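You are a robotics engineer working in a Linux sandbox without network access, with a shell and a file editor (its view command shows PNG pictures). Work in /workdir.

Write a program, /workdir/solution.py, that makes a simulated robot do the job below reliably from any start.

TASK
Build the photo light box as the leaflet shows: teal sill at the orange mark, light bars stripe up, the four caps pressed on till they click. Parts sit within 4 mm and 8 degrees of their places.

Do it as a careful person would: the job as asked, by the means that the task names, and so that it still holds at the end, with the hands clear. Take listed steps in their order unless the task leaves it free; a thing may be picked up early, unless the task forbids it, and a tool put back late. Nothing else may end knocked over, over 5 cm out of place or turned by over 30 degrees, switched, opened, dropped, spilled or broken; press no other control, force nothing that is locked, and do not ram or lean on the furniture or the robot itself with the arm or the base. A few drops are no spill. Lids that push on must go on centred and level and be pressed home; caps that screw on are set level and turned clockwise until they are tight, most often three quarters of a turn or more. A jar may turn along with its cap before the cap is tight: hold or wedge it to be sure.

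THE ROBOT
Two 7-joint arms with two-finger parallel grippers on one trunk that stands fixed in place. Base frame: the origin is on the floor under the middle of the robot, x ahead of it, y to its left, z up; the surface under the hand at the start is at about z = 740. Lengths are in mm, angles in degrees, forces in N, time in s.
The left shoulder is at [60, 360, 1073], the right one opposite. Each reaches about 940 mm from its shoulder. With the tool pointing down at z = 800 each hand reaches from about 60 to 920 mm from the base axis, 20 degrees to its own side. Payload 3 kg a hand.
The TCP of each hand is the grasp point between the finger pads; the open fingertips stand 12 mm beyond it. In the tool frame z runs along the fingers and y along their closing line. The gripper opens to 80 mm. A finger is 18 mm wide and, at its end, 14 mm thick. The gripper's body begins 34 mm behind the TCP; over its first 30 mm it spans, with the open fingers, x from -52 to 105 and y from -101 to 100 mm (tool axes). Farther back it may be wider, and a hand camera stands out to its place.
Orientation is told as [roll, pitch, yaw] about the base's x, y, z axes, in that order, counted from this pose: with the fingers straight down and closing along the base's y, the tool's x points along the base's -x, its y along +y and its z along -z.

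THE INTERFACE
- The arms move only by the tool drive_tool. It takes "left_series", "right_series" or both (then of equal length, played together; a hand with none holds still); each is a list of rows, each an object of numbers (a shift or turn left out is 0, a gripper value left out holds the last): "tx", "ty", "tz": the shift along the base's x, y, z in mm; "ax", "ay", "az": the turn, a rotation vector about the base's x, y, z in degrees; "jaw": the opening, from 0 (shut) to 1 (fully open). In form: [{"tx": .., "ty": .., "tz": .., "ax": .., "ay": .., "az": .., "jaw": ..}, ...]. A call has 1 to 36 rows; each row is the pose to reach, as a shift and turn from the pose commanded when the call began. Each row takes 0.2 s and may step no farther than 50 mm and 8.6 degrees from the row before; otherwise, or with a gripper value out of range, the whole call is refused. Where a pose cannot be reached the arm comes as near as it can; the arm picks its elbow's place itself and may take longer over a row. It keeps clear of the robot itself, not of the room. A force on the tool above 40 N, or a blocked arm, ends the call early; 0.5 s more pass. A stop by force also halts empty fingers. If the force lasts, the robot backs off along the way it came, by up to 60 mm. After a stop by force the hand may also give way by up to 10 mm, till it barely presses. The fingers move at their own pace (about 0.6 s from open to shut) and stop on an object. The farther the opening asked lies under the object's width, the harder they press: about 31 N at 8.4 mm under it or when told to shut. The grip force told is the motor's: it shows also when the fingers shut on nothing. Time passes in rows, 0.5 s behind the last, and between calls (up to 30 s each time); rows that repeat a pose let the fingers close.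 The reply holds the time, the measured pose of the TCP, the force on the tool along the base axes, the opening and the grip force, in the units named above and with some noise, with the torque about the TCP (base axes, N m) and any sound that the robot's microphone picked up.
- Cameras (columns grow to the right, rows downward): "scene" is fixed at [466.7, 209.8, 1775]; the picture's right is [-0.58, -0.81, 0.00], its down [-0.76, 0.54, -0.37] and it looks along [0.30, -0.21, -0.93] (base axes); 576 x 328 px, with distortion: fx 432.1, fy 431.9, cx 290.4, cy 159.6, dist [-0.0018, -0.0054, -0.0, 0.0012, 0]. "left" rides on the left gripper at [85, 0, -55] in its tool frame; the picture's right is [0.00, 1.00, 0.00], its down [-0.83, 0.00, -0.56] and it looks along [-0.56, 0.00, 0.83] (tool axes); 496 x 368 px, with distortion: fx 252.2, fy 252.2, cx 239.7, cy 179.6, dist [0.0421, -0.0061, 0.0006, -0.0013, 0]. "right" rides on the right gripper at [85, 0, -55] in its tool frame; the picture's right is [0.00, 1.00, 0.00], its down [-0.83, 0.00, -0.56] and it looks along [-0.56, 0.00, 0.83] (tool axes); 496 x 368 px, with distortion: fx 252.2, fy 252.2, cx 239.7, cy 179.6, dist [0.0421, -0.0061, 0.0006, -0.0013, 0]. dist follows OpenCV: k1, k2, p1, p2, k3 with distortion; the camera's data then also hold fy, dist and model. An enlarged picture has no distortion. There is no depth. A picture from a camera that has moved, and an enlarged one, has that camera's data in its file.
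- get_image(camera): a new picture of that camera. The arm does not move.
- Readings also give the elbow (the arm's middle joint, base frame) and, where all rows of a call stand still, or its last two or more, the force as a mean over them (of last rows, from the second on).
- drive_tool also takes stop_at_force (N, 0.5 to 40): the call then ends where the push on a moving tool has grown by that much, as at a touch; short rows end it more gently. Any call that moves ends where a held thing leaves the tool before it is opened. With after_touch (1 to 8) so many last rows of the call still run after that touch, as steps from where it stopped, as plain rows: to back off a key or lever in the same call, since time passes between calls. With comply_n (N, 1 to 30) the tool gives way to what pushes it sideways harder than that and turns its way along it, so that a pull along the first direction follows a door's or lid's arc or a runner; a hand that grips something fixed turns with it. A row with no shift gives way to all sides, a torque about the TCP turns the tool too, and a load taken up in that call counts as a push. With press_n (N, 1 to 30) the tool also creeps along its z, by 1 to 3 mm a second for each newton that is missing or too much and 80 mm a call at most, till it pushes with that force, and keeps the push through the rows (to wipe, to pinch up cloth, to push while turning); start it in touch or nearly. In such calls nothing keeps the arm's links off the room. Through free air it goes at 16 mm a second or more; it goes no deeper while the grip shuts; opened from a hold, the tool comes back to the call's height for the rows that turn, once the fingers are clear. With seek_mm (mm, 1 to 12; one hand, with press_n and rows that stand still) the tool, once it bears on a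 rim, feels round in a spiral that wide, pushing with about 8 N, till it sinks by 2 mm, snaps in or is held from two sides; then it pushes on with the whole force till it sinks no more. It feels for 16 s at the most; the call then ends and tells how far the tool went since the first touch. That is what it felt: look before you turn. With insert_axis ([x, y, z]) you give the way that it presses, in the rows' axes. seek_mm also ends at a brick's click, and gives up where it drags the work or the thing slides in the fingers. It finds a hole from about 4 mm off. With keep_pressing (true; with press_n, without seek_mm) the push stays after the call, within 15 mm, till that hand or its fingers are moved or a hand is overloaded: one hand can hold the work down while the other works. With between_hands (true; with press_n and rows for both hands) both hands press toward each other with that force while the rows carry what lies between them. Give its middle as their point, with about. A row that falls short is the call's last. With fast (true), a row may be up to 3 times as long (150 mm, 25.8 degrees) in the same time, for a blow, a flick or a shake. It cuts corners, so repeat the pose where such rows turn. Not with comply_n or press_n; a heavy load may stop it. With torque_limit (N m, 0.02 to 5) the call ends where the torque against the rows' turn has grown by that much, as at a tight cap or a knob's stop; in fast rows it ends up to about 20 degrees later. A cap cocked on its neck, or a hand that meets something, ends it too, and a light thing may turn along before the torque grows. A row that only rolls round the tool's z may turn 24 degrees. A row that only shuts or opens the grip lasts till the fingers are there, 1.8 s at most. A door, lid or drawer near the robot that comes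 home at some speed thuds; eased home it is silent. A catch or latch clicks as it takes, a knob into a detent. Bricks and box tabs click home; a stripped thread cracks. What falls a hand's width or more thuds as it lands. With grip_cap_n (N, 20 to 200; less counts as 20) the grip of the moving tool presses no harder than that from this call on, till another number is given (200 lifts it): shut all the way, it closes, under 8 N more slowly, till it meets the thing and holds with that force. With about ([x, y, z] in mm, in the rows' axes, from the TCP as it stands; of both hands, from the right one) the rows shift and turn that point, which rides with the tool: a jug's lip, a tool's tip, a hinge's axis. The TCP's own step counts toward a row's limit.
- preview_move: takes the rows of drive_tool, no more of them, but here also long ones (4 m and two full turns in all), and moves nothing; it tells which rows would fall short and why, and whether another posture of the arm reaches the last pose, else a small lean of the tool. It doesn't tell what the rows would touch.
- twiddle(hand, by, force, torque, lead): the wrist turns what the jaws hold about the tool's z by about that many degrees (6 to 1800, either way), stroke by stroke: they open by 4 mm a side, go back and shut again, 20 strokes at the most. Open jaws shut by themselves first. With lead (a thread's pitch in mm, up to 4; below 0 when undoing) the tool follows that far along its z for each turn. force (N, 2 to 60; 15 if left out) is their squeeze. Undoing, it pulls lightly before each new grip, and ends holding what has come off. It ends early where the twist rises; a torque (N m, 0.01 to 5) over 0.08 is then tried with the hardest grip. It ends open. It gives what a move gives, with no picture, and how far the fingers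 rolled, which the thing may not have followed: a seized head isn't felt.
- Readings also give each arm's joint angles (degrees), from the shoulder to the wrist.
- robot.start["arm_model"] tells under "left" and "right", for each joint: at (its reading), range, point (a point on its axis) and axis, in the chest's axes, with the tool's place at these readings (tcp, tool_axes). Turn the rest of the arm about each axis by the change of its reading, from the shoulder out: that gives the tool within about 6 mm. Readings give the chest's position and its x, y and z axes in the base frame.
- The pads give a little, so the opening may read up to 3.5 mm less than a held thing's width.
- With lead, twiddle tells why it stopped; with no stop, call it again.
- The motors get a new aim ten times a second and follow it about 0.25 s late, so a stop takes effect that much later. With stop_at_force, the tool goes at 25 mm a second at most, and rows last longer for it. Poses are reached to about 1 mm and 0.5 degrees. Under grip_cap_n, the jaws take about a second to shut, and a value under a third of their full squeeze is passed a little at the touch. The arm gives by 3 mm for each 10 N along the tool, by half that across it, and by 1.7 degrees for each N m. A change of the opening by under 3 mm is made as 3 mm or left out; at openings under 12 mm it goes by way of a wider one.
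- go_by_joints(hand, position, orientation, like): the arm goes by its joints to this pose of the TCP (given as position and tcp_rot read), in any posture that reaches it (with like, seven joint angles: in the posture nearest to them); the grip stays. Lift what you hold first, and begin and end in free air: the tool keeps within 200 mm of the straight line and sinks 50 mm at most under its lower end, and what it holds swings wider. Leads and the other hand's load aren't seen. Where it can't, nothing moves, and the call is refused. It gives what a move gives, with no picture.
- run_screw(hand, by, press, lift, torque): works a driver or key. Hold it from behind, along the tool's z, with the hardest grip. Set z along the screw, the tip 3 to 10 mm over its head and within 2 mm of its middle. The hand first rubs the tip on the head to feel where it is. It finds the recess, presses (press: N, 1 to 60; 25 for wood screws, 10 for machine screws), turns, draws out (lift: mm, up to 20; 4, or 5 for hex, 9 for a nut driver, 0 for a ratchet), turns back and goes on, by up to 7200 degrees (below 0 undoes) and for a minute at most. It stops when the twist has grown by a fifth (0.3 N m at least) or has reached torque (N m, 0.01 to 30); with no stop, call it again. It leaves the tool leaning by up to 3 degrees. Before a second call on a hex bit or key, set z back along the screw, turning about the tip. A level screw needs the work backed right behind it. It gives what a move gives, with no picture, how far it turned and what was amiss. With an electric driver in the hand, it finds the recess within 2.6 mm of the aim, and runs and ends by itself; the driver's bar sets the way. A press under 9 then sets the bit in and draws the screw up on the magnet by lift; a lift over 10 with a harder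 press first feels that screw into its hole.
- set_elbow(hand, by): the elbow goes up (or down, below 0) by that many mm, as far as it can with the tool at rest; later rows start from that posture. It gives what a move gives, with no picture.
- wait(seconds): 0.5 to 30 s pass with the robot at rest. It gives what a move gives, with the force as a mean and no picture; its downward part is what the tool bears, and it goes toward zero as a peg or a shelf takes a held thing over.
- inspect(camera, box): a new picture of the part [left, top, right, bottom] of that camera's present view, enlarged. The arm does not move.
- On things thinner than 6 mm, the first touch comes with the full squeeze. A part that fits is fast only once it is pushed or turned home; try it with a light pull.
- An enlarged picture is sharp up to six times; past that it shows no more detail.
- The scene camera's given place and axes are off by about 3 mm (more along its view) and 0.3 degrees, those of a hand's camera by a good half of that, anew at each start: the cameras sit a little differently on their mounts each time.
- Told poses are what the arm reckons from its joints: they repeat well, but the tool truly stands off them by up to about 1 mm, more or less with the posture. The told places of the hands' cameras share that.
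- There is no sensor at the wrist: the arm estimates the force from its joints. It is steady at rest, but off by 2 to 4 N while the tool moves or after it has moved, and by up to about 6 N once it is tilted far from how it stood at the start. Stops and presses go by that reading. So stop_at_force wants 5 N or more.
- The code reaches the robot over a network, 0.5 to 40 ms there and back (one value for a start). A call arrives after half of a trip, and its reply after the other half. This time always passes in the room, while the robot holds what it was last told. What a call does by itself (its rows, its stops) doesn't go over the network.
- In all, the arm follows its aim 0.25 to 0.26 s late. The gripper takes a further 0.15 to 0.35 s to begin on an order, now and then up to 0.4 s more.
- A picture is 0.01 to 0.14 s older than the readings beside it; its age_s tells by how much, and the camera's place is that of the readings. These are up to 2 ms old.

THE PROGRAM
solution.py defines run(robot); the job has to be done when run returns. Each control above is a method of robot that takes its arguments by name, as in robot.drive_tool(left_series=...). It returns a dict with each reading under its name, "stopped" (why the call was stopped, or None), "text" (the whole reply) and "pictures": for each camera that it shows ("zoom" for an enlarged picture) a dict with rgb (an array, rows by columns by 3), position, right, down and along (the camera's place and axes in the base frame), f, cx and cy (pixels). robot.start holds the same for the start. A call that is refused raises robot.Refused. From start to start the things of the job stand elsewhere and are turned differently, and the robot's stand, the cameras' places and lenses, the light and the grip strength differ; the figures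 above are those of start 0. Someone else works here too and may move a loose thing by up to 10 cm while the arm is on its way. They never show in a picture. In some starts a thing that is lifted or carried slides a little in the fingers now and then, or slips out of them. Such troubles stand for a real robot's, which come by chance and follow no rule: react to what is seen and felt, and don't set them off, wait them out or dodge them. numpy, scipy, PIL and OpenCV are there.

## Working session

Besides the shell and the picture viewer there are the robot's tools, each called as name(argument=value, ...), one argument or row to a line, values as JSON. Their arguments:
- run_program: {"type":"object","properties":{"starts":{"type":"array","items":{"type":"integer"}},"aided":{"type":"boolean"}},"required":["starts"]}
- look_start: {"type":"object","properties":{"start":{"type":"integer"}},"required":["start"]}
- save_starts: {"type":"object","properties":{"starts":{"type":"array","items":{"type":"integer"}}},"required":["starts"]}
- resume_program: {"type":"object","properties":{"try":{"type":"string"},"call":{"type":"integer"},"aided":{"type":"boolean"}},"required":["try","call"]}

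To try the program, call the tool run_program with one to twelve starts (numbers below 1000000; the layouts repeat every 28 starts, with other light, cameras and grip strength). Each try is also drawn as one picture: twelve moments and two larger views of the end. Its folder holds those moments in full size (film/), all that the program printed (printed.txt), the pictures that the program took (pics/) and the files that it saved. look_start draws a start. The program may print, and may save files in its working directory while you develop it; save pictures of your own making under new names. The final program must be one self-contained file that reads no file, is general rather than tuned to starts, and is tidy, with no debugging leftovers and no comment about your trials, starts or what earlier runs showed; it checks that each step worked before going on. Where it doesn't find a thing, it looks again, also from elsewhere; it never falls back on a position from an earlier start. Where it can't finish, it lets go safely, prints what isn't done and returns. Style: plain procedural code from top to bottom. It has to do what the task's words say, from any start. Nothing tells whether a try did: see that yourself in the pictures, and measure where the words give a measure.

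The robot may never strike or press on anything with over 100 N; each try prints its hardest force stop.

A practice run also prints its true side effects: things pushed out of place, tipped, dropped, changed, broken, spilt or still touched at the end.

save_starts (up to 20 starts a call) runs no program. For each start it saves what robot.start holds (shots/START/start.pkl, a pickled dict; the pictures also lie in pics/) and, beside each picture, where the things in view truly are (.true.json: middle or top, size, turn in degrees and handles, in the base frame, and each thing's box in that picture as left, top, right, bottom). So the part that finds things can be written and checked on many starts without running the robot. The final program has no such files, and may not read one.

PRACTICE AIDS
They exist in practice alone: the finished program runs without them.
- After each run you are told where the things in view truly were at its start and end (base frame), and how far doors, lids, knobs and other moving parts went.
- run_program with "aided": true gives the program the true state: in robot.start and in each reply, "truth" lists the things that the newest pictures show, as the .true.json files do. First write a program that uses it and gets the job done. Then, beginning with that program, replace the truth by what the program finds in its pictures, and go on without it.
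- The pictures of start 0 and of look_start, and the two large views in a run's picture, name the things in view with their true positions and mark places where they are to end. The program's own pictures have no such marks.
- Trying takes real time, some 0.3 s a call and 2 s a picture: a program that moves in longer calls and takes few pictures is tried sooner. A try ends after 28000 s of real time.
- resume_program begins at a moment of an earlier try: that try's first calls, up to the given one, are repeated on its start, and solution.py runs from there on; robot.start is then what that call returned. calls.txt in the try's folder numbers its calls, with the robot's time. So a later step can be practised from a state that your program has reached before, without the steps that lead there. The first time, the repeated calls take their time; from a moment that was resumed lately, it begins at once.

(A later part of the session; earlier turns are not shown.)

```bash
cd /workdir && cat src/d_arm.py src/e_look.py
```

```text
# ---------------------------------------------------------------- the arms

HANDS = ("left", "right")
SIDE = dict(left=1, right=-1)
DOWN = pose(turn=(0, 180, 0))           # the tool pointing down, its camera on the -x side
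PAD = 3.2                               # the middle of the pads lies so far beyond the TCP
STRETCH_LIMIT = 712.0                   # from shoulder to wrist
TWIST_LIMIT = 158.0                     # the last joint, from the middle of its range
PALM = [block(23, 103, (-34, -60)), block(32, 103, (-60, -104)), block((-53, -30), 16, (-44, -84)),
        (pose((94, 0, -67), (0, -34, 0)), np.array([13.0, 14, 13]), False),
        (pose((56, 0, -84), (0, -22, 0)), np.array([32.0, 7, 6]), False),
        block(45, 45, (-104, -255)), block(28, 92, (-104, -160))]

S = SimpleNamespace()                   # what is known of the robot and the things in this run


class Trouble(Exception):
    """A step did not work out."""


def act(name, **arguments):
    reply = getattr(S.robot, name)(**arguments)
    if "left_position" in reply:
        S.now = reply
    return reply


def tool(hand):
    T = pose(S.now[hand + "_position"])
    T[:3, :3] = Rotation.from_euler("xyz", S.now[hand + "_tcp_rot"], degrees=True).as_matrix()
    return T @ DOWN


def opening(hand):
    return S.now[hand + "_grip_width"]


def finger_solids(width):
    return [solid for s in SIGNS for solid in (
        block(9.5, (s * (width / 2 - 1), s * (width / 2 + 14.5)), (-6, 12)),
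        block(11, (s * (width / 2 + 5), s * (width / 2 + 21)), (-6, -16)),
        block(11, (s * (width / 2 + 8), s * (width / 2 + 27)), (-16, -34)))]


def posture(hand, tools):
    """For tool poses, with the elbow up: the arm's stretch, the last joint's twist, the wrist and the forearm."""
    z = tools[:, :3, 2]
    hub = tools[:, :3, 3] - 207 * z - S.shoulder[hand]
    forearm = unit(hub)
    for _ in range(3):
        outward = unit(forearm - dot(forearm, z) * z)
        wrist = hub - 88 * outward
        span, way = norm(wrist), unit(wrist)
        dip = np.arccos(np.clip((393 ** 2 + span ** 2 - 327 ** 2) / (786 * span), -1, 1))[:, None] + 0.21
        forearm = np.cos(dip) * way + np.sin(dip) * unit(way[:, 2:] * way - UP)
    x = tools[:, :3, 0]
    twist = np.degrees(np.arctan2(dot(np.cross(outward, x), z), -dot(outward, x)))[:, 0]
    return span, wrap(twist + 45 * SIDE[hand]), wrist + S.shoulder[hand], way


def arm_boxes(hand, tools, solids):
    """The boxes of the solids that ride on the tool, and of the wrist and forearm, at these tool poses."""
    _, _, wrist, way = posture(hand, tools)
    link = np.tile(np.eye(4), (len(tools), 1, 1))
    along = unit(way - 0.2 * UP)
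    across = unit(np.cross(UP, along))
    link[:, :3] = np.stack([along, across, np.cross(along, across), wrist - 90 * along], -1)
    poses = np.concatenate([tools[:, None] @ np.array([s[0] for s in solids]), link[:, None]], 1)
    return poses, np.array([s[1] for s in solids] + [(155, 75, 58)])


def part_solids(leave_out=()):
    return [solid for part in S.parts if not any(part is other for other in leave_out) and part is not S.held
            for solid in moved(part.at, KINDS[part.kind].solids)]


def carried():
    return moved(S.held.in_hand, KINDS[S.held.kind].solids) if S.held else []


def clearance(hand, tools, width, load=(), leave_out=()):
    """How far the arm and its load stay from everything else at each of these tool poses."""
    other = HANDS[hand == "left"]
    poses, halves = arm_boxes(other, tool(other)[None], PALM)
    room = S.furniture + part_solids(leave_out)
    if other == S.busy:
        poses, halves = arm_boxes(other, parking(other)[None], PALM)
    room = room + [(at, half + 15, False) for at, half in zip(poses[0], halves)]
    return gaps(*arm_boxes(hand, np.array(tools), PALM + finger_solids(width) + list(load)), room)


def in_reach(hand, tools, spare=0.0):
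    span, twist, _, _ = posture(hand, np.array(tools))
    return (span < STRETCH_LIMIT - spare) & (np.abs(twist) < TWIST_LIMIT - spare)


def drawn_in(hand, T):
    """The pose, shifted toward the shoulder as far as it takes to be well in reach."""
    inward = pose(4 * unit((S.shoulder[hand] - T[:3, 3]) * (1, 1, 0)))
    while posture(hand, T[None])[0][0] > STRETCH_LIMIT - 8:
        T = inward @ T
    return T


def coordinates(hand, T):
    """Place, tilt and yaw of a tool pose; the yaw is counted the way that the wrist can turn."""
    axis = np.cross(-UP, T[:3, 2])
    tilt = unit(axis) * np.degrees(np.arctan2(norm(axis), -T[2, 2]))
    _, twist, _, way = posture(hand, T[None])
    about = np.degrees(np.arctan2(way[0, 1], way[0, 0])) + twist[0] - 45 * SIDE[hand]
    return np.r_[T[:3, 3], tilt[:2], about + wrap(yaw_of(pose(turn=-tilt) @ T @ DOWN) - about)]


def between(hand, start, end, step, eased=True):
    """Tool poses from start to end, at most step mm apart."""
    a, b = coordinates(hand, start), coordinates(hand, end)
    rows = max(norm(b[:3] - a[:3]) / step, (norm(b[3:5] - a[3:5]) + abs(b[5] - a[5])) / min(8, step), 0.5)
    count = int(np.ceil(rows * 1.3 if eased else rows))
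    t = np.arange(1, count + 1) / count
    t = t - 0.045 * np.sin(2 * np.pi * t) if eased else t
    return [pose(c[:3], (c[3], c[4], 0)) @ flat((0, 0, 0), c[5]) @ DOWN for c in a + t[:, None] * (b - a)]


def drive(hand, poses, **options):
    """Takes the tool through the poses; tells why it stopped early, if it did."""
    start = tool(hand)
    for first in range(0, len(poses), 36):
        rows = [dict(zip(("tx", "ty", "tz", "ax", "ay", "az"),
                         map(float, np.r_[T[:3, 3] - start[:3, 3], turn_of(T @ inv(start))])))
                for T in poses[first:first + 36]]
        reply = act("drive_tool", **{hand + "_series": rows}, **options)
        S.heard += reply["text"]
        if reply["stopped"]:
            return reply["stopped"]
        start = poses[first:first + 36][-1]
    return None


def shift(hand, by, step, **options):
    start = tool(hand)
    return drive(hand, between(hand, start, pose(by) @ start, step, eased=False), **options)


def rest():
    act("wait", seconds=0.5)


def set_opening(hand, width):
    act("drive_tool", **{hand + "_series": [dict(jaw=float(np.clip(width / 80, 0, 1)))] * 2})


def holding(hand):
    return abs(opening(hand) - KINDS[S.held.kind].width + 0.5) < (1.5 if S.held.kind in SLABS else 3.5)


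def follow(hand, stops, step):
    """Moves through free air by way of these poses."""
    poses = [tool(hand)]
    for stop in stops:
        poses += between(hand, poses[-1], stop, step) + [stop]
    stopped = drive(hand, poses[1:])
    if stopped:
        raise Trouble(f"the {hand} arm was stopped: {stopped}")
    if norm(tool(hand)[:3, 3] - stops[-1][:3, 3]) > 12 or norm(turn_of(inv(stops[-1]) @ tool(hand))) > 4:
        raise Trouble(f"the {hand} arm fell short")


def route(hand, goal):
    """The poses by way of which the hand gets to the goal with room to spare."""
    start, width, load = tool(hand), opening(hand), carried()
    ends = clearance(hand, [start, goal], width, load)
    options = [[goal]]
    for height in np.arange(max(start[2, 3], goal[2, 3]), 1200, 30):
        over = [drawn_in(hand, raised(T, height - T[2, 3])) for T in (start, goal)]
        options.append([over[0], over[1], goal])
    best, least = None, -np.inf
    for stops in options:
        poses = [start]
        for stop in stops:
            poses += between(hand, poses[-1], stop, 12, eased=False)
        poses = np.array(poses)
        wanted = np.full(len(poses), 22.0)
        for end, gap in zip((start, goal), ends):
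            aside = norm(poses[:, :2, 3] - end[:2, 3]) + 2 * norm(poses[:, :3, 0] - end[:3, 0]) * 50
            wanted = np.minimum(wanted, gap - 1.5 + 0.25 * aside)
        spare = (clearance(hand, poses, width, load) - wanted).min()
        spare = min(spare, STRETCH_LIMIT + 4 - posture(hand, poses[1:])[0].max())
        if spare > least:
            best, least = stops, spare
        if spare >= 0:
            break
    if least < -12:
        raise Trouble(f"the {hand} hand has no free way")
    return best


def parking(hand):
    return flat(S.shoulder[hand], 15 * SIDE[hand]) @ pose((590, 0, 0)) @ DOWN


def twisted(hand):
    return abs(S.now[hand + "_joint angles"][2]) > 25


def park():
    """Takes the hand that worked last out of the way, and sets its arm upright again."""
    hand = S.busy
    if hand:
        follow(hand, route(hand, parking(hand)), 42)
        if twisted(hand):
            act("go_by_joints", hand=hand, position=[float(v) for v in parking(hand)[:3, 3]],
                orientation=[0, 0, 15 * SIDE[hand]], like=[-15, 12, 0, 105, 0, 62, 0])
        S.busy = None


def travel(hand, goal):
    if S.busy != hand:
        park()
    S.busy = hand
    follow(hand, route(hand, goal), 30 if S.held else 42)


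def align(hand, goal, points, tolerance):
    """Creeps up on a tool pose till these points of the tool are level with their places to the tolerance."""
    for attempt in range(10):
        now = tool(hand)
        error = put(goal, points) - put(now, points)
        turn = turn_of(goal @ inv(now))
        if norm(error[:, :2]).max() < tolerance * (1 + attempt / 8) and abs(error[:, 2].mean()) < 1 and norm(turn) < 0.7:
            return
        middle = put(now, points).mean(0)
        turn = turn * (1 if norm(turn) > 0.45 else UP * (len(points) > 1))
        step = pose(middle + error.mean(0), turn) @ pose(-middle) @ now
        if drive(hand, between(hand, now, step, 10, eased=False) + [step]):
            raise Trouble(f"the {hand} arm was stopped while lining up")


# ---------------------------------------------------------------- looking

MOUNT = pose((85, 0, -55), (0, -33.82, 0)) @ flat((0, 0, 0), 90)       # a hand's camera in the tool frame
FINGER_EDGES = np.vstack([rows for s in SIGNS for rows in (
    line((9, s * 10.1, -4.5), (9, s * 10.1, 7.5), 12), line((9, s * 3, 9.5), (9, s * 9.5, 9.5), 6),
    line((-9, s * 3, -5.6), (-9, s * 9, -5.6), 6), line((9, s * 3, -5.6), (9, s * 9, -5.6), 6))])
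ON_TABLE = np.array([1.0, 1, 0, 0, 0, 1])


def as_view(picture, hand=None):
    eye = pose(picture["position"])
    eye[:3, :3] = Rotation.from_matrix(np.c_[picture["right"], picture["down"], picture["along"]]).as_matrix()
    view = dict(image=picture["rgb"].astype(np.float32), eye=eye, f=picture["f"], cx=picture["cx"],
                cy=picture["cy"], dist=picture.get("dist"))
    if hand:
        view["tool"] = eye @ inv(MOUNT)
        view["tool"][:3, 3] = S.now[hand + "_position"]
        view["eye"] = view["tool"] @ S.mount[hand]
    return view


def foreseen(hand, T):
    """The view that the hand's camera has at that tool pose."""
    return dict(S.lens[hand], eye=T @ S.mount[hand])


def picture(hand, points=None, margin=0.0):
    """A new picture, enlarged as far as these points and a margin about them allow."""
    view = foreseen(hand, tool(hand))
    size = np.array(view["image"].shape[1::-1])
    low, high = np.zeros(2), size * 1.0
    if points is not None:
        pixels = project(view, points)
        border = margin * view["f"] / norm(points - view["eye"][:3, 3])[:, None]
        low, high = np.clip((pixels - border).min(0), 0, size), np.clip((pixels + border).max(0), 0, size)
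    half = size / 2 * np.clip(((high - low) / size).max(), 1 / 6, 1)
    if half[0] > 0.45 * size[0]:
        return as_view(act("get_image", camera=hand)["pictures"][hand], hand)
    middle = np.clip((low + high) / 2, half, size - half)
    box = [int(v) for v in np.r_[middle - half, middle + half].round()]
    return as_view(act("inspect", camera=hand, box=box)["pictures"]["zoom"], hand)


def cover(hand, T, leave_out=(), with_load=True):
    """All that may hide something from the hand's camera at that tool pose."""
    load = carried() if with_load else []
    return S.holders + part_solids(leave_out) + moved(T, finger_solids(opening(hand)) + load)


def corners(solids):
    signs = np.array([(i, j, k) for i in SIGNS for j in SIGNS for k in SIGNS])
    return np.vstack([put(at, signs * half) for at, half, _ in solids])


def viewpoint(hand, near, points, leave_out=(), least_gap=10):
    """A tool pose near the given one and turned alike, from which most of the points are to be seen."""
    shifts = np.array([(x, y, z) for x in (0, -30, 30, -60, 60, -100, 100) for y in (0, -30, 30, -60, 60, -100, 100)
                       for z in (0, 25, 50, 90)], float)
    shifts = shifts[np.argsort(norm(shifts), kind="stable")]
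    poses = np.array([pose(s) @ near for s in shifts])
    usable = in_reach(hand, poses, 2) & (clearance(hand, poses, opening(hand), carried()) > least_gap)
    best, most = None, -np.inf
    for T, length in zip(poses[usable], norm(shifts[usable])):
        if 1 - length / 400 < most:
            break
        view = foreseen(hand, T)
        seen = inside(view, project(view, points), 18)
        seen[seen] = ~hidden(view["eye"][:3, 3], points[seen], cover(hand, T, leave_out), 1.5)
        if seen.mean() - length / 400 > most:
            best, most = T, seen.mean() - length / 400
    if best is None:
        raise Trouble(f"the {hand} hand has no place to look from")
    return best


def overlook(point, turn=0.0, hand=None):
    """A picture of the table about a point, from well above it."""
    hand = hand or min(HANDS, key=lambda h: norm(point - S.shoulder[h]))
    away = (point - S.shoulder[hand]) * (1, 1, 0)
    facing = flat(point * (1, 1, 0), np.degrees(np.arctan2(away[1], away[0])) - turn * SIDE[hand])
    travel(hand, drawn_in(hand, facing @ pose((-110, 0, TABLE + 340)) @ DOWN))
    if opening(hand) < 75:
        set_opening(hand, 80)
    rest()
    return hand, picture(hand)


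# ---------------------------------------------------------------- finding the things

def colour_mask(view, name):
    image = cv2.GaussianBlur(view["image"], (0, 0), 0.7)
    bright = image[image.min(2) >= np.percentile(image.min(2), 97)].mean(0)
    hue, strength, light = cv2.split(cv2.cvtColor(image * (bright.mean() / bright).astype(np.float32) / 255,
                                                  cv2.COLOR_RGB2HSV))
    light = light / (bright.mean() / 255)
    return dict(base=(hue > 12) & (hue < 36) & (strength > 0.64) & (light > 0.45),
                rail=(hue > 188) & (hue < 232) & (strength > 0.36) & (light > 0.6 - 0.45 * (strength - 0.36)),
                bar=(hue > 43) & (hue < 70) & (strength > 0.42) & (light > 0.45),
                sill=(hue > 160) & (hue < 192) & (strength > 0.45),
                cap=((hue < 9) | (hue > 340)) & (strength > 0.45) & (light > 0.2),
                plinth=(hue > 212) & (hue < 250) & (strength > 0.4) & (light < 0.65),
                roof=(strength < 0.14) & (light > 0.66))[name].astype(np.uint8)


def on_plane(view, pixels, z):
    lens = np.array([[view["f"], 0, view["cx"]], [0, view["f"], view["cy"]], [0, 0, 1]])
    dist = None if view["dist"] is None else np.array(view["dist"], float)
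    rays = cv2.undistortPoints(np.array(pixels, float).reshape(-1, 1, 2), lens, dist)[:, 0]
    rays = np.c_[rays, np.ones(len(rays))] @ view["eye"][:3, :3].T
    return view["eye"][:3, 3] + rays * ((z - view["eye"][2, 3]) / np.minimum(rays[:, 2:], -1e-3))


# The patch of colour that gives a part away: its height on the part and the ranges of its length and width.
PATCHES = dict(base=(DECK, (85, 120), (3, 45)), rail=(8, (150, 195), (14, 42)), bar=(10, (66, 95), (2, 14)),
               sill=(20, (115, 170), (1, 50)), cap=(9, (12, 36), (9, 27)), plinth=(22, (36, 68), (32, 60)),
               roof=(8, (150, 190), (108, 145)))
TILTS = dict(plinth=15, roof=3)         # how such a part leans where it lies over a tray's edge


def patches(view, name):
    """Rough poses for the parts of a kind, from the patches of their colour."""
    height, lengths, widths = PATCHES[name]
    found = []
    for contour in cv2.findContours(colour_mask(view, name), cv2.RETR_LIST, cv2.CHAIN_APPROX_NONE)[0]:
        if len(contour) >= 10:
            points = on_plane(view, contour, KINDS[name].rest + height)[:, :2]
            middle, (length, width), yaw = cv2.minAreaRect(points.astype(np.float32))
            if width > length:
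                length, width, yaw = width, length, yaw + 90
            if lengths[0] < length < lengths[1] and widths[0] < width < widths[1]:
                at = flat((*middle, KINDS[name].rest), yaw)
                if name == "base":
                    found += [at @ flat((0, s * (87 + width / 2), 0), s * 90) for s in SIGNS]
                else:
                    found.append(at)
    return found


def sightings(hand, view, name):
    """The poses at which the picture shows parts of a kind, the clearest first."""
    found = []
    for guess in patches(view, name):
        close = picture(hand, corners(moved(guess, KINDS[name].solids)), 15)
        fingers = moved(view["tool"], finger_solids(opening(hand)))
        top = pose(PATCHES[name][0] * UP)
        search = np.array([8, 8, 0, 0, 0, 4 * (KINDS[name].turns < 24)])
        at, support, _ = fit([close], KINDS[name].outline, guess, search + (0, 0, 2, 0, 0, 0), fingers, search)
        for yaw in range(0, 360, 45) if name in TILTS and support < 0.82 else ():
            tilted = guess @ top @ pose(-2 * UP, put(flat((0, 0, 0), yaw), (TILTS[name], 0, 0))) @ inv(top)
            search = np.array([5, 5, 2, TILTS[name] / 3, TILTS[name] / 3, search[5]])
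            other, better, _ = fit([close], KINDS[name].outline, tilted, search, fingers, search, top)
            if better > support:
                at, support = other, better
        if support > 0.5 and all(norm(at[:2, 3] - other[:2, 3]) > 12 for _, other in found):
            found.append((support, at))
    return [at for _, at in sorted(found, key=lambda f: -f[0])]


def tray_outline(name):
    (x0, x1), (y0, y1) = TRAYS[name]["x"], TRAYS[name]["y"]
    return fixed([rectangle((x1 - x0) / 2 - 6, (y1 - y0) / 2 - 6, 0, (40, 40), 6, ((x0 + x1) / 2, (y0 + y1) / 2))])


def find_tray(hand, view, name):
    """A tray's pose, from the parts in its first rests and from its rim."""
    best, most = None, 0.3
    for at in sightings(hand, view, name):
        at = flat((*at[:2, 3], FELT), yaw_of(at) + 90)
        at = at if at[:2, 0] @ at[:2, 3] > 0 else at @ flat((0, 0, 0), 180)
        for _, x, y in TRAYS[name]["holds"][:2]:
            tray, support, _ = fit([view], tray_outline(name), at @ pose((-x, -y, 0)), 2 * ON_TABLE,
                                   moved(view["tool"], finger_solids(80)), 3 * ON_TABLE)
            if support > most:
                best, most = tray, support
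    return best


def add_part(name, at):
    part = SimpleNamespace(kind=name, at=at, in_hand=None, place=None)
    S.parts.append(part)
    return part


def add_tray(name, tray):
    """Enters a tray, its holders and the parts to be expected in them."""
    S.trays[name] = tray
    S.furniture += moved(tray, [block(TRAYS[name]["x"], TRAYS[name]["y"], (-8, 0.5))])
    for held, x, y in TRAYS[name]["holds"]:
        at = tray @ flat((x, y, 0), 90)
        S.holders += moved(at, holder_solids(held))
        S.furniture += moved(at, holder_solids(held))
        add_part(held, raised(at, KINDS[held].rest - FELT))


def loose(name):
    return [part for part in S.parts if part.kind == name and part.place is None]


def tray_middle(name):
    return put(S.trays[name], (np.mean(TRAYS[name]["x"]), np.mean(TRAYS[name]["y"]), 0))


def note_loose_parts(hand, view):
    for name, count in (("plinth", 1), ("cap", 4), ("roof", 1)):
        if sum(part.kind == name for part in S.parts) < count:
            for at in sightings(hand, view, name):
                known = [part for part in S.parts if part.kind == name]
                if len(known) < count and all(norm(part.at[:2, 3] - at[:2, 3]) > 14 for part in known):
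                    add_part(name, at)


def survey():
    """Finds the base, the trays and the parts that lie loose."""
    for bearing in (20, -20, 50, -50, 0, 35, -35, 70, -70):
        hand, view = overlook(put(flat((0, 0, TABLE), bearing), (760, 0, 0)))
        for name in TRAYS:
            tray = None if name in S.trays else find_tray(hand, view, name)
            if tray is not None:
                add_tray(name, tray)
        for at in sightings(hand, view, "base")[:1] if S.base is None else ():
            S.base = add_part("base", at)
        if S.base and len(S.trays) == 2:
            break
    else:
        raise Trouble("the base and the two trays were not all found")
    forward = unit(sum(tray[:3, 0] for tray in S.trays.values()))
    S.bench = flat((0, 0, TABLE), np.degrees(np.arctan2(forward[1], forward[0])))
    rims = put(inv(S.bench), corners([solid for name, tray in S.trays.items() for solid in moved(
        tray, [block(TRAYS[name]["x"], TRAYS[name]["y"], 0)])]))
    S.front = rims[:, 0].min()
    leaflet = S.bench @ pose((rims[:, 0].max() + 10, 0, 0), (0, 28, 0))
    S.furniture += moved(leaflet, [block((0, 100), 900, (0, 340))])
    for turn in (0, 90, 45):
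        for name, wanted in (("rail", {"plinth": 1}), ("bar", {"cap": 4, "roof": 1})):
            if turn == 0 or any(len(loose(n)) < count for n, count in wanted.items()):
                note_loose_parts(*overlook(tray_middle(name), turn))


def calibrate(hand):
    """Finds how the hand's camera sits, from its own fingers and from the base seen from three sides."""
    looks = []
    away = S.base.at[:3, 3] - S.shoulder[hand]
    for turn in (160, 80, 0):
        facing = flat(S.base.at[:3, 3], np.degrees(np.arctan2(away[1], away[0])) - turn * SIDE[hand])
        travel(hand, drawn_in(hand, facing @ pose((-35, 0, 255)) @ DOWN))
        set_opening(hand, 80)
        view = picture(hand, corners(moved(S.base.at, [block(95, 95, (DECK, DECK))])), 6)
        at, support, _ = fit([view], KINDS["base"].outline, S.base.at, (8, 8, 6, 0.5, 0.5, 3),
                             cover(hand, view["tool"], [S.base]), (10, 10, 5, 0, 0, 2))
        if support < 0.5 or any(norm(at[:2, 3] - T[:2, 3]) > 16 for _, _, T, _ in looks):
            raise Trouble("the base is not where it was")
        looks.append((view, KINDS["base"].outline, at, cover(hand, view["tool"], [S.base])))
    rows = FINGER_EDGES + np.sign(FINGER_EDGES) * (0, opening(hand) / 2, 0, 0, 0, 0)
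    views = [picture(hand, put(tool(hand), rows[s * rows[:, 1] > 0, :3]), 8) for s in SIGNS]
    at, support, _ = fit(views, fixed([rows]), views[0]["tool"], (4, 4, 4, 0.4, 0.4, 0.4), (), (5, 5, 5, 0, 0, 0))
    looks += [(view, fixed([rows]), at, ()) for view in views if support > 0.4]
    matches = []
    for index, (view, outline, at, hiding) in enumerate(looks):
        points = edge_points(view, outline, at, hiding)
        offset, clear = nearest_edges(points, 0.4)
        matches.append((view, points["rows"], points["pixels"] + offset[:, None] * points["across"], points["across"],
                        np.sqrt(clear) / max(points["scale"] / 4, 1), index < 3))

    def misfit(x):
        base = flat((*looks[2][2][:2, 3], TABLE), yaw_of(looks[2][2])) @ pose(x[6:9], x[9:12])
        errors = [x / np.r_[3, 3, 3, 0.3, 0.3, 0.3, 9, 9, 1.5, 0.2, 0.2, 3, np.full(9, 0.2)]]
        for index, (view, rows, pixels, across, weight, on_base) in enumerate(matches):
            at = pose(x[12 + 3 * index:15 + 3 * index]) @ base if on_base else view["tool"]
            seen = project(dict(view, eye=view["tool"] @ MOUNT @ pose(x[:3], x[3:6])), put(at, rows[:, :3]))
            error = dot(seen - pixels, across)[:, 0] * weight
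            errors.append(error / np.sqrt(1 + np.abs(error)))
        return np.concatenate(errors), base

    x = least_squares(lambda x: misfit(x)[0], np.zeros(21)).x
    S.mount[hand] = MOUNT @ pose(x[:3], x[3:6])
    base = misfit(x)[1]
    S.base.at = flat(base[:3, 3], yaw_of(base))
    return x, support
```

```bash
cd /workdir && cat src/f_plan.py src/g_build.py src/h_run.py
```

```text
# ---------------------------------------------------------------- choosing a hand and a grip

# How far above its place a part first meets something.
ENTRY = dict(base=0, plinth=12, post=SOCKET_DEPTH, backdrop=POST_TOP - DECK, diffuser=POST_TOP - DECK,
             sill=POST_TOP - DECK, rail=27.5, bar=19.5, cap=9.5, roof=15)


def open_width(name):
    return KINDS[name].width + (16 if name in SLABS else 14)


def hover_height(name):
    return ENTRY[name] + (36 if name in SLABS else 25)


def grip_of(way, skew=0):
    """The tool's pose in the frame of the part that it holds."""
    return way.pads @ pose(turn=(skew, 0, 0)) @ pose(turn=(0, way.lean, 0)) @ DOWN @ pose(-PAD * UP)


def ways_to_hold(hand, name):
    """The ways to hold a part: where the pads sit, how the tool leans and what that costs in sureness."""
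    tall = name in SLABS or name == "post"
    ways = []
    for lean in (0, -10, 10, -20, 20, -30, 30, -40, 40):
        dip = 9.5 * np.sin(np.radians(abs(lean))) - 8.8 * (1 - np.cos(np.radians(lean)))
        for along in (0, -15, 15, -30, 30, -45, 45) if name in SLABS + BEAMS else (0,):
            for higher in (0, 4) if name in SLABS else (0,) if tall or name in BEAMS else (dip,):
                for yaw in range(0, 180, 30) if name == "roof" else (0,):
                    ways.append(SimpleNamespace(
                        pads=flat((along, 0, KINDS[name].grip_height + higher), yaw), lean=lean,
                        cost=(lean / (20 if tall else 12)) ** 2 + (along / 30) ** 2 + higher / 4 * tall))
    tools = np.array([grip_of(way) for way in ways])
    room = gaps(tools[:, None] @ np.array([s[0] for s in PALM]), np.array([s[1] for s in PALM]), KINDS[name].solids)
    for way, T in zip(ways, tools):
        view = foreseen(hand, T)
        way.cost += 3 * (not inside(view, project(view, KINDS[name].tips), 12).any())
    return [way for way, gap in zip(ways, room) if gap > 2]


def strain(hand, tools, heights):
    """What it costs the arm to stand at these heights above these tool poses."""
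    cost = np.zeros(len(tools))
    for height in heights:
        span, twist, _, _ = posture(hand, raised(tools, height))
        here = (np.maximum(span - STRETCH_LIMIT + 30, 0) / 20) ** 2 + (np.maximum(np.abs(twist) - 135, 0) / 15) ** 2
        here += 0.002 * np.abs(twist - 45 * SIDE[hand])
        cost = np.maximum(cost, np.where((span < STRETCH_LIMIT) & (np.abs(twist) < TWIST_LIMIT - 4), here, np.inf))
    return cost


def crowding(hand, part, tools, heights):
    """What it costs to come so near to other things with open fingers."""
    gap = np.min([clearance(hand, raised(tools, h + 4), open_width(part.kind), leave_out=[part]) for h in heights], 0)
    return np.where(gap > 3, (np.maximum(12 - gap, 0) / 4) ** 2, np.inf)


def best_turns(hand, part, at, ways, heights, skews=(0,), falls=(0,)):
    """For each way to hold the part at that pose: the least cost, and the turn, skew and fall that give it."""
    turns = KINDS[part.kind].turns
    options = [(flat((0, 0, 0), 360 * k / turns), skew) for k in range(turns) for skew in skews]
    tools = np.array([at @ turn @ grip_of(way, skew) for way in ways for turn, skew in options])
    base = np.tile([(skew / 5) ** 2 for _, skew in options], len(ways)) + strain(hand, tools, heights)
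    costs = np.full((len(tools), len(falls)), np.inf)
    usable = np.isfinite(base)
    for column, fall in enumerate(falls if usable.any() else ()):
        costs[usable, column] = base[usable] + fall / 3 + crowding(
            hand, part, tools[usable], {max(h, fall) for h in heights})
    costs = costs.reshape(len(ways), -1)
    return costs.min(1), [options[i // len(falls)] + (falls[i % len(falls)],) for i in costs.argmin(1)]


def plan_for(hand, part, place):
    """The best way for that hand to bring the part to a place on the base."""
    name = part.kind
    ways = ways_to_hold(hand, name)
    skews = (0, -4, 4, -8, 8, -12, 12, -16, 16) if name in SLABS else (0,)
    falls = (0, 5, 10, 15, 20, 25, 30, 40, 50, 65, 80) if name == "sill" else (0,)
    top = hover_height(name)
    pick_cost, picks = best_turns(hand, part, part.at, ways, (0, 30, 60), skews)
    place_cost, places = best_turns(hand, part, S.base.at @ place, ways, (0, top / 2, top), falls=falls)
    cost = np.array([way.cost for way in ways]) + pick_cost + place_cost
    best = cost.argmin()
    return SimpleNamespace(cost=cost[best], hand=hand, part=part, way=ways[best], pick_turn=picks[best][0],
                           skew=picks[best][1], place=place @ places[best][0], fall=places[best][2])


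def choose(parts, place, hands=HANDS):
    plan = min((plan_for(hand, part, place) for hand in hands for part in parts), key=lambda plan: plan.cost)
    if not np.isfinite(plan.cost):
        raise Trouble(f"no hand can bring the {parts[0].kind} to its place")
    return plan


# ---------------------------------------------------------------- measuring a part from close by

def landmarks(part):
    """A few points on the part that a picture of it should show."""
    if part.kind == "post" and part.place is not None:
        return put(part.at, corners([block(9, 9, (SHOULDER - 15, SHOULDER)), block(4, 4, (POST_LENGTH,) * 2)]))
    return put(part.at, corners(KINDS[part.kind].solids))


def measure(hand, part, spread, search, points=None):
    """The part's pose from a new picture, and the share of its edges that agree."""
    view = picture(hand, landmarks(part) if points is None else points, 4 + max(search[:3]))
    pivot = pose((0 if part.kind in SLABS else KINDS[part.kind].grip_height) * UP)
    return fit([view], KINDS[part.kind].outline, part.at, spread, cover(hand, view["tool"], [part]), search, pivot)[:2]


def measure_in_hand(hand):
    """Finds how the held part sits between the pads, whether as it was taken or after a slide."""
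    part, kind = S.held, KINDS[S.held.kind]
    views = [picture(hand, corners(moved(tool(hand), carried())), 9)]
    if part.kind in SLABS:
        near = max(kind.tips, key=lambda tip: put(part.in_hand, tip)[0])
        views.append(picture(hand, put(tool(hand) @ part.in_hand, [near, near + 2 * kind.solids[0][1][2] * UP]), 7))
    T = views[0]["tool"]
    fingers, pivot = moved(T, finger_solids(opening(hand))), inv(part.in_hand) @ pose(PAD * UP)
    spin = 1.5 if part.kind == "roof" else 0.3
    snug = (0.3, 0.3, 0.3, 0.4, 0.5, spin)
    at, support, _ = fit(views, kind.outline, T @ part.in_hand, snug, fingers, snug, pivot)
    slid, better, _ = fit(views, kind.outline, T @ part.in_hand, (3, 0.5, 3, 0.5, 3, spin), fingers,
                          (4, 0.5, 6, 0.5, 4, spin), pivot)
    if better > support + 0.1:
        at, support = slid, better
    part.in_hand = inv(T) @ at
    return support


def squared_up(in_hand, name):
    """How a part that stands so between the open pads will sit once they have shut on it."""
    pads = pose(PAD * UP)
    across = np.array([0.0, 1, 0]) @ in_hand[:3, :3]
    flat_side = unit(across * (1, 1, 0) if KINDS[name].turns == 24 or name == "roof" else across * (0, 1, 0))
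    turn = np.degrees(np.cross(in_hand[:3, :3] @ flat_side, (0, 1, 0)))
    in_hand = pads @ pose(turn=turn) @ inv(pads) @ in_hand
    return pose((0, -put(in_hand, KINDS[name].grip_height * UP)[1], 0)) @ in_hand


# ---------------------------------------------------------------- taking a part

def loose_spread(name):
    """How far a loose part may lie from where it is thought to be."""
    if name in SLABS:
        return np.array([6, 5, 0.4, 4, 0.2, 1.5])
    tilt, height = dict(plinth=(6, 3), roof=(3, 3)).get(name, (0.2, 0.4))
    return np.array([6, 6, height, tilt, tilt, 1.5 * (KINDS[name].turns < 24)])


def fetch(plan):
    """Looks at the part from close by, takes it and lifts it clear."""
    hand, part = plan.hand, plan.part
    part.at = part.at @ plan.pick_turn
    if part.kind not in TILTS:
        part.at[2, 3] = KINDS[part.kind].rest + S.base.at[2, 3] - TABLE
    reach = grip_of(plan.way, plan.skew)
    if S.busy == hand and twisted(hand):
        park()
    set_opening(hand, open_width(part.kind))
    stand = raised(part.at @ reach, 60)
    if part.kind in SLABS:
        stand = pose(-35 * part.at[:3, 1] * np.sign(part.at[:3, 1] @ (part.at[:3, 3] - S.shoulder[hand]))) @ stand
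    travel(hand, viewpoint(hand, stand, landmarks(part), [part]))
    at, support = measure(hand, part, loose_spread(part.kind), loose_spread(part.kind))
    if support < 0.4:
        raise Trouble(f"the {part.kind} is not where it was")
    part.at = at
    goal = part.at @ reach
    follow(hand, [raised(goal, 45), raised(goal, 20)], 20)
    align(hand, raised(goal, 20), [PAD * UP], 0.6)
    if shift(hand, goal[:3, 3] - tool(hand)[:3, 3], 4, stop_at_force=10):
        raise Trouble(f"the fingers met something on the way to the {part.kind}")
    at, support = measure(hand, part, loose_spread(part.kind) / 6, loose_spread(part.kind) / 6)
    if support < 0.3:
        raise Trouble(f"the {part.kind} is not between the fingers")
    set_opening(hand, 0)
    part.in_hand = squared_up(inv(tool(hand)) @ part.at, part.kind)
    S.held = part
    if not holding(hand):
        raise Trouble(f"the fingers did not get the {part.kind}")
    if shift(hand, 30 * unit(part.at[:3, 2] + UP), 4, stop_at_force=25):
        raise Trouble(f"the {part.kind} does not come free")
    measure_in_hand(hand)


def let_go(hand):
    part, S.held = S.held, None
    part.at = tool(hand) @ part.in_hand
    set_opening(hand, open_width(part.kind))


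# ---------------------------------------------------------------- the base

def working_spot():
    """Where between the trays both hands reach the base well."""
    room = part_solids([S.base]) + [solid for name, tray in S.trays.items()
                                    for solid in moved(tray, [block(TRAYS[name]["x"], TRAYS[name]["y"], (-8, 20))])]
    spots = [S.base.at] + [pose(S.bench[:3, :3] @ (x, y, 0)) @ S.base.at
                           for x in range(-130, 1, 5) for y in range(-60, 61, 5)]
    best, least = S.base.at, np.inf
    for at in spots:
        way = np.array([[pose(t * (at - S.base.at)[:3, 3] + 16 * UP) @ S.base.at] for t in (0.3, 0.6, 1)])
        cost = 0.02 * norm(at[:3, 3] - S.base.at[:3, 3]) ** 2
        for name, weight in (("rail", 2), ("bar", 1)):
            shoulder = min(S.shoulder.values(), key=lambda s: norm(tray_middle(name) - s))
            cost += weight * max(norm(at[:2, 3] - shoulder[:2]) - 690, 0) ** 2
        if cost < least and (at is S.base.at or gaps(way, np.array([[95.0, 95, 16]]), room).min() > 12 and put(
                inv(S.bench) @ at, corners([block(95, 95, 0)]))[:, 0].min() > S.front - 20):
            best, least = at, cost
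    return best


def find_base(hand, points=None, search=(6, 6, 0, 0, 0, 3)):
    at, support = measure(hand, S.base, (2, 2, 0.1, 0.1, 0.1, 0.5), search, points)
    if support < 0.4:
        raise Trouble("the base is not where it was")
    S.base.at = flat((*at[:2, 3], S.base.at[2, 3]), yaw_of(at))


def draw_base_near():
    """Slides the base by its peg to where both hands can work on it."""
    spot = working_spot()
    if norm(spot[:3, 3] - S.base.at[:3, 3]) < 15:
        return
    hand = min(HANDS, key=lambda h: norm(S.base.at[:3, 3] - S.shoulder[h]))
    away = S.base.at[:3, 3] - S.shoulder[hand]
    ways = [way for way in ways_to_hold(hand, "base")]
    facing = flat((0, 0, 0), np.degrees(np.arctan2(away[1], away[0])) - yaw_of(S.base.at))
    tools = np.array([facing @ grip_of(way) for way in ways])
    cost = strain(hand, S.base.at @ tools, (0, 60)) + crowding(hand, S.base, S.base.at @ tools, (0,))
    reach = tools[(cost + [way.cost for way in ways]).argmin()]
    set_opening(hand, 26)
    travel(hand, raised(S.base.at @ reach, 90))
    find_base(hand)
    goal = S.base.at @ reach
    follow(hand, [raised(goal, 20)], 20)
    align(hand, raised(goal, 20), [PAD * UP], 0.6)
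    if shift(hand, goal[:3, 3] - tool(hand)[:3, 3], 3, stop_at_force=10):
        raise Trouble("the fingers met something on the way to the peg")
    set_opening(hand, 0)
    start = tool(hand)[:3, 3]
    shift(hand, (spot[:3, 3] - S.base.at[:3, 3]) * (1, 1, 0), 5, stop_at_force=22)
    S.base.at = pose((tool(hand)[:3, 3] - start) * (1, 1, 0)) @ S.base.at
    set_opening(hand, 26)
    shift(hand, 120 * UP, 25)
    rest()
    find_base(hand, search=(6, 6, 0, 0, 0, 10))


# ---------------------------------------------------------------- putting a part in its place

def posts_at(name, place):
    """The posts that a part meets at that place."""
    tips = put(place, KINDS[name].tips)[:, :2]
    posts = [part for part in S.parts if part.kind == "post" and part.place is not None]
    return [min(posts, key=lambda post: norm(post.place[:2, 3] - tip)) for tip in tips]


def find_place(hand, name, place, hover):
    """Looks at what the part is to meet and gives its place in the room."""
    if name in ("plinth", "post"):
        spot = S.base.at @ pose((*place[:2, 3], DECK))
        size = 22 if name == "post" else 95
        travel(hand, viewpoint(hand, hover, put(spot, rectangle(size / 2, size / 2, 0, (3, 3), 0)[:, :3]), [S.base]))
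        rest()
        find_base(hand, put(spot, corners([block(size + 15, size + 15, 0)])))
        return S.base.at @ place
    if name == "roof":
        posts = [part for part in S.parts if part.kind == "post"]
    else:
        posts = posts_at(name, place)
        travel(hand, viewpoint(hand, hover, np.vstack([landmarks(post) for post in posts]), posts))
        rest()
        for post in posts:
            at, support = measure(hand, post, (2, 2, 0.4, 0.5, 0.5, 1), (4, 4, 0, 0, 0, 0))
            if support < 0.3:
                raise Trouble("a post is not where it was")
            post.at = at
    seen = np.array([put(post.at, SHOULDER * UP) for post in posts])
    meant = np.array([put(S.base.at @ post.place, SHOULDER * UP) for post in posts])
    turn = 0.0
    if len(posts) > 1:
        a, b = meant - meant.mean(0), seen - seen.mean(0)
        turn = np.degrees(np.arctan2(np.cross(a, b)[:, 2].sum(), dot(a, b).sum()))
    return flat(seen.mean(0) * (1, 1, 0), turn) @ pose(-meant.mean(0) * (1, 1, 0)) @ S.base.at @ place


def lower(hand, depth, force):
    """Goes straight down by that much, slowly at both ends; tells whether something stopped it."""
    start = tool(hand)
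    slow = np.arange(1, min(depth, 9), 1.0)
    end = np.arange(depth, max(depth - 7, slow.max(initial=0)), -1.0)[::-1]
    depths = np.r_[slow, np.arange(slow.max(initial=0) + 4, end.min(initial=depth), 4.0), end]
    return drive(hand, [raised(start, -d) for d in depths], stop_at_force=force)


def height_over(hand, target):
    return put(inv(target) @ tool(hand) @ S.held.in_hand, KINDS[S.held.kind].tips)[:, 2].mean()


def press_cap(hand):
    """Pushes on till the cap is heard to snap."""
    before = S.now[hand + "_force"][2]
    for _ in range(14):
        if "snap" in S.heard or "click" in S.heard:
            return True
        if S.now[hand + "_force"][2] - min(before, 0) > 28 or drive(hand, [raised(tool(hand), -1.5)] * 2):
            break
    return False


def seat(plan):
    hand, part, name = plan.hand, plan.part, plan.part.kind
    hover = raised(S.base.at @ plan.place, hover_height(name)) @ inv(part.in_hand)
    target = find_place(hand, name, plan.place, hover)
    travel(hand, raised(target, hover_height(name)) @ inv(part.in_hand))
    measure_in_hand(hand)
    tips = put(part.in_hand, KINDS[name].tips)
    if name in SLABS:
        align(hand, raised(target, hover_height(name) - 4) @ inv(part.in_hand), tips, 0.5)
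        lower(hand, hover_height(name) - 8 - ENTRY[name], 7)
    align(hand, raised(target, ENTRY[name] + 4) @ inv(part.in_hand), tips, 0.3)
    print("   aligned", put(inv(target) @ tool(hand), tips).ravel(), turn_of(inv(target) @ tool(hand) @ part.in_hand))
    S.heard = ""
    for force in (8, 13):
        lower(hand, height_over(hand, target) + (0 if plan.fall else 3) - plan.fall, force)
        print("   lowered", put(inv(target) @ tool(hand), tips).ravel(), S.now[hand + "_force"])
        if not plan.fall + 2.5 < height_over(hand, target) < ENTRY[name] - 3:
            break
    if height_over(hand, target) > plan.fall + 3.5:
        picture(hand, put(tool(hand), tips), 25)
        shift(hand, (hover_height(name) - height_over(hand, target)) * UP, 8)
        raise Trouble(f"the {name} did not go in")
    if name == "cap" and not press_cap(hand):
        print("   NO SNAP")
    let_go(hand)
    part.place = plan.place
    part.at = target
    shift(hand, 70 * UP, 15)
    rest()
    measure(hand, part, (2, 2, 2, 1, 1, 1), (2, 2, 4, 1, 1, 1))


def begin(robot):
    S.robot, S.now, S.heard = robot, robot.start, ""
    S.shoulder = {h: np.add(robot.start["chest position"], robot.start["arm_model"][h]["point"][0]) for h in HANDS}
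    S.mount = {hand: MOUNT for hand in HANDS}
    S.lens = {hand: as_view(robot.start["pictures"][hand]) for hand in HANDS}
    S.parts, S.trays, S.holders = [], {}, []
    S.furniture = [block(2000, 2000, (TABLE - 100, TABLE))]
    S.base = S.held = S.busy = None
    for hand in HANDS:
        S.busy = hand
        park()
```

```bash
cd /workdir && cat dev/hooks.py dev/x5.py dev/x3.py; ls runs | tail -30
```

```text
# ======== dev hooks
import pickle, time, sys, os, traceback
np.set_printoptions(precision=2, suppress=True, linewidth=200)
DEV=SimpleNamespace(n=0, calls=0, fits=[], save=True)
_fit=fit
def fit(views, outline, guess, spread, cover=(), search=None, pivot=np.eye(4)):
    T,s,d=_fit(views,outline,guess,spread,cover,search,pivot)
    DEV.n+=1; c=inv(guess@pivot)@T@pivot
    who=sys._getframe(1).f_code.co_name
    print(f'  fit{DEV.n} {who} sup {s:.2f} at {T[:3,3]} d {c[:3,3]} {turn_of(c)}')
    if DEV.save:
        ims=[]
        for v in views:
            im=np.clip(v['image'],0,255).astype(np.uint8).copy()
            p=edge_points(v,outline,T,cover)
            if len(p['pixels']):
                o,cl=nearest_edges(p,0.4); ok=cl*np.exp(-0.5*(o/(1.8*max(0.5,0.12*p['scale'])))**2)>0.4
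                for u,k in zip(p['pixels'],ok): cv2.circle(im,(int(round(u[0]*16)),int(round(u[1]*16))),14,(0,255,0) if k else (255,0,255),-1,cv2.LINE_AA,4)
            ims.append(im)
        cv2.imwrite(f'fit{DEV.n:03d}.jpg',np.hstack(ims)[...,::-1])
        pickle.dump(dict(views=[dict({k:x for k,x in v.items() if isinstance(k,str)},image=v['image'].astype(np.uint8)) for v in views],guess=guess,spread=spread,cover=cover,search=search,who=who,T=T,held=S.held,part=sys._getframe(1).f_locals.get('part'),piv=pivot,kind=[k for k in KINDS if KINDS[k].outline is outline]),open(f'fit{DEV.n:03d}.pkl','wb')) if DEV.save==2 else None
    return T,s,d
_act=act
def act(name, **a):
    r=_act(name,**a); DEV.calls+=1
    if 'left_position' in r and name not in('inspect','get_image'):
        open('joints.txt','a').write(f"{DEV.calls} {name} "+' '.join(f"{r[h+'_position']} {r[h+'_joint angles']} {r[h+'_force']}" for h in HANDS if h+'_series' in a or a.get('hand')==h)+'\n')
    if r.get('stopped'): print('  STOP',DEV.calls,r['stopped'].split('; the commanded')[0])
    if 'truth' in r and name in('inspect','get_image'):
        tr=r['truth']; tr=tr['things'] if isinstance(tr,dict) else tr
        open('truth.txt','a').write(f"{DEV.calls} fit{DEV.n+1} t{r.get('time')} held {S.held.kind if S.held else None}: "+'; '.join(f"{t['name']} {t['centre']} {t['yaw']} {t['tilt']}" for t in tr)+'\n')
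    for l in r['text'].split('\n'):
        if any(w in l for w in('sound','click','thud','short','heard')): print('  TEXT',DEV.calls,l)
    return r
def checkpoint(tag):
    d={k:v for k,v in vars(S).items() if k not in('robot','now')}
    d['lens']={h:dict(v,image=np.zeros(v['image'].shape,np.uint8)) for h,v in d['lens'].items()}
    pickle.dump(d,open(f'state_{DEV.calls}.pkl','wb')); print('== checkpoint',tag,'call',DEV.calls,'t',S.now['time'])
def restore(robot,path):
    vars(S).update(pickle.load(open(path,'rb'))); S.robot=robot; S.now=robot.start
    DEV.calls=int(path.split('_')[-1][:-4])
    if 'left_position' not in S.now: rest()
def run(robot):
    DEV.save=2
    begin(robot); survey()
    print([(p.kind,p.at[:3,3].round()) for p in S.parts if p.kind in('cap','roof','plinth','base')])
    for h in HANDS:
        if norm(S.base.at[:3,3]-S.shoulder[h])<950: print('CAL',calibrate(h)[0][:6])
    print('base',S.base.at[:3,3],yaw_of(S.base.at))
    draw_base_near()
    print('base',S.base.at[:3,3],yaw_of(S.base.at))
    checkpoint('base')
    for name,places in STEPS:
        for place in sorted(places,key=lambda p:-norm((S.base.at@p)[:2,3])):
            try:
                plan=choose(loose(name),place); print('PLAN',name,plan.hand,round(plan.cost,1),plan.way.lean,plan.way.pads[:3,3],plan.skew,plan.fall)
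                fetch(plan)
                for k in range(3):
                    try: seat(plan); break
                    except Trouble as t:
                        print('TROUBLE',t)
                        if 'did not go in' not in str(t) or k==2: raise
                checkpoint(name)
            except Trouble as t:
                print('FATAL',t); act('get_image',camera='scene'); act('get_image',camera=plan.hand); return
    park()
def run(robot):
    DEV.save=2
    restore(robot,open('/workdir/dev/resume.txt').read().split()[0])
    todo=open('/workdir/dev/resume.txt').read().split()[1:]
    for name,places in STEPS:
        if name not in todo: continue
        for place in sorted(places,key=lambda p:-norm((S.base.at@p)[:2,3])):
            if any(p.kind==name and p.place is not None and norm(p.place[:3,3]-place[:3,3])<5 for p in S.parts): continue
            plan=choose(loose(name),place); print('PLAN',name,plan.hand,plan.cost,plan.way.lean,plan.way.pads[:3,3],plan.skew,plan.fall)
            fetch(plan); print('   width',opening(plan.hand)); lift(plan.hand); seat(plan)
            checkpoint(name)
002_start0
003_start0
004_start0
005_start0
006_start7
007_start7
008_start7
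009_start7
010_start7
011_start7
012_start0
012_start1
012_start2
012_start9
```

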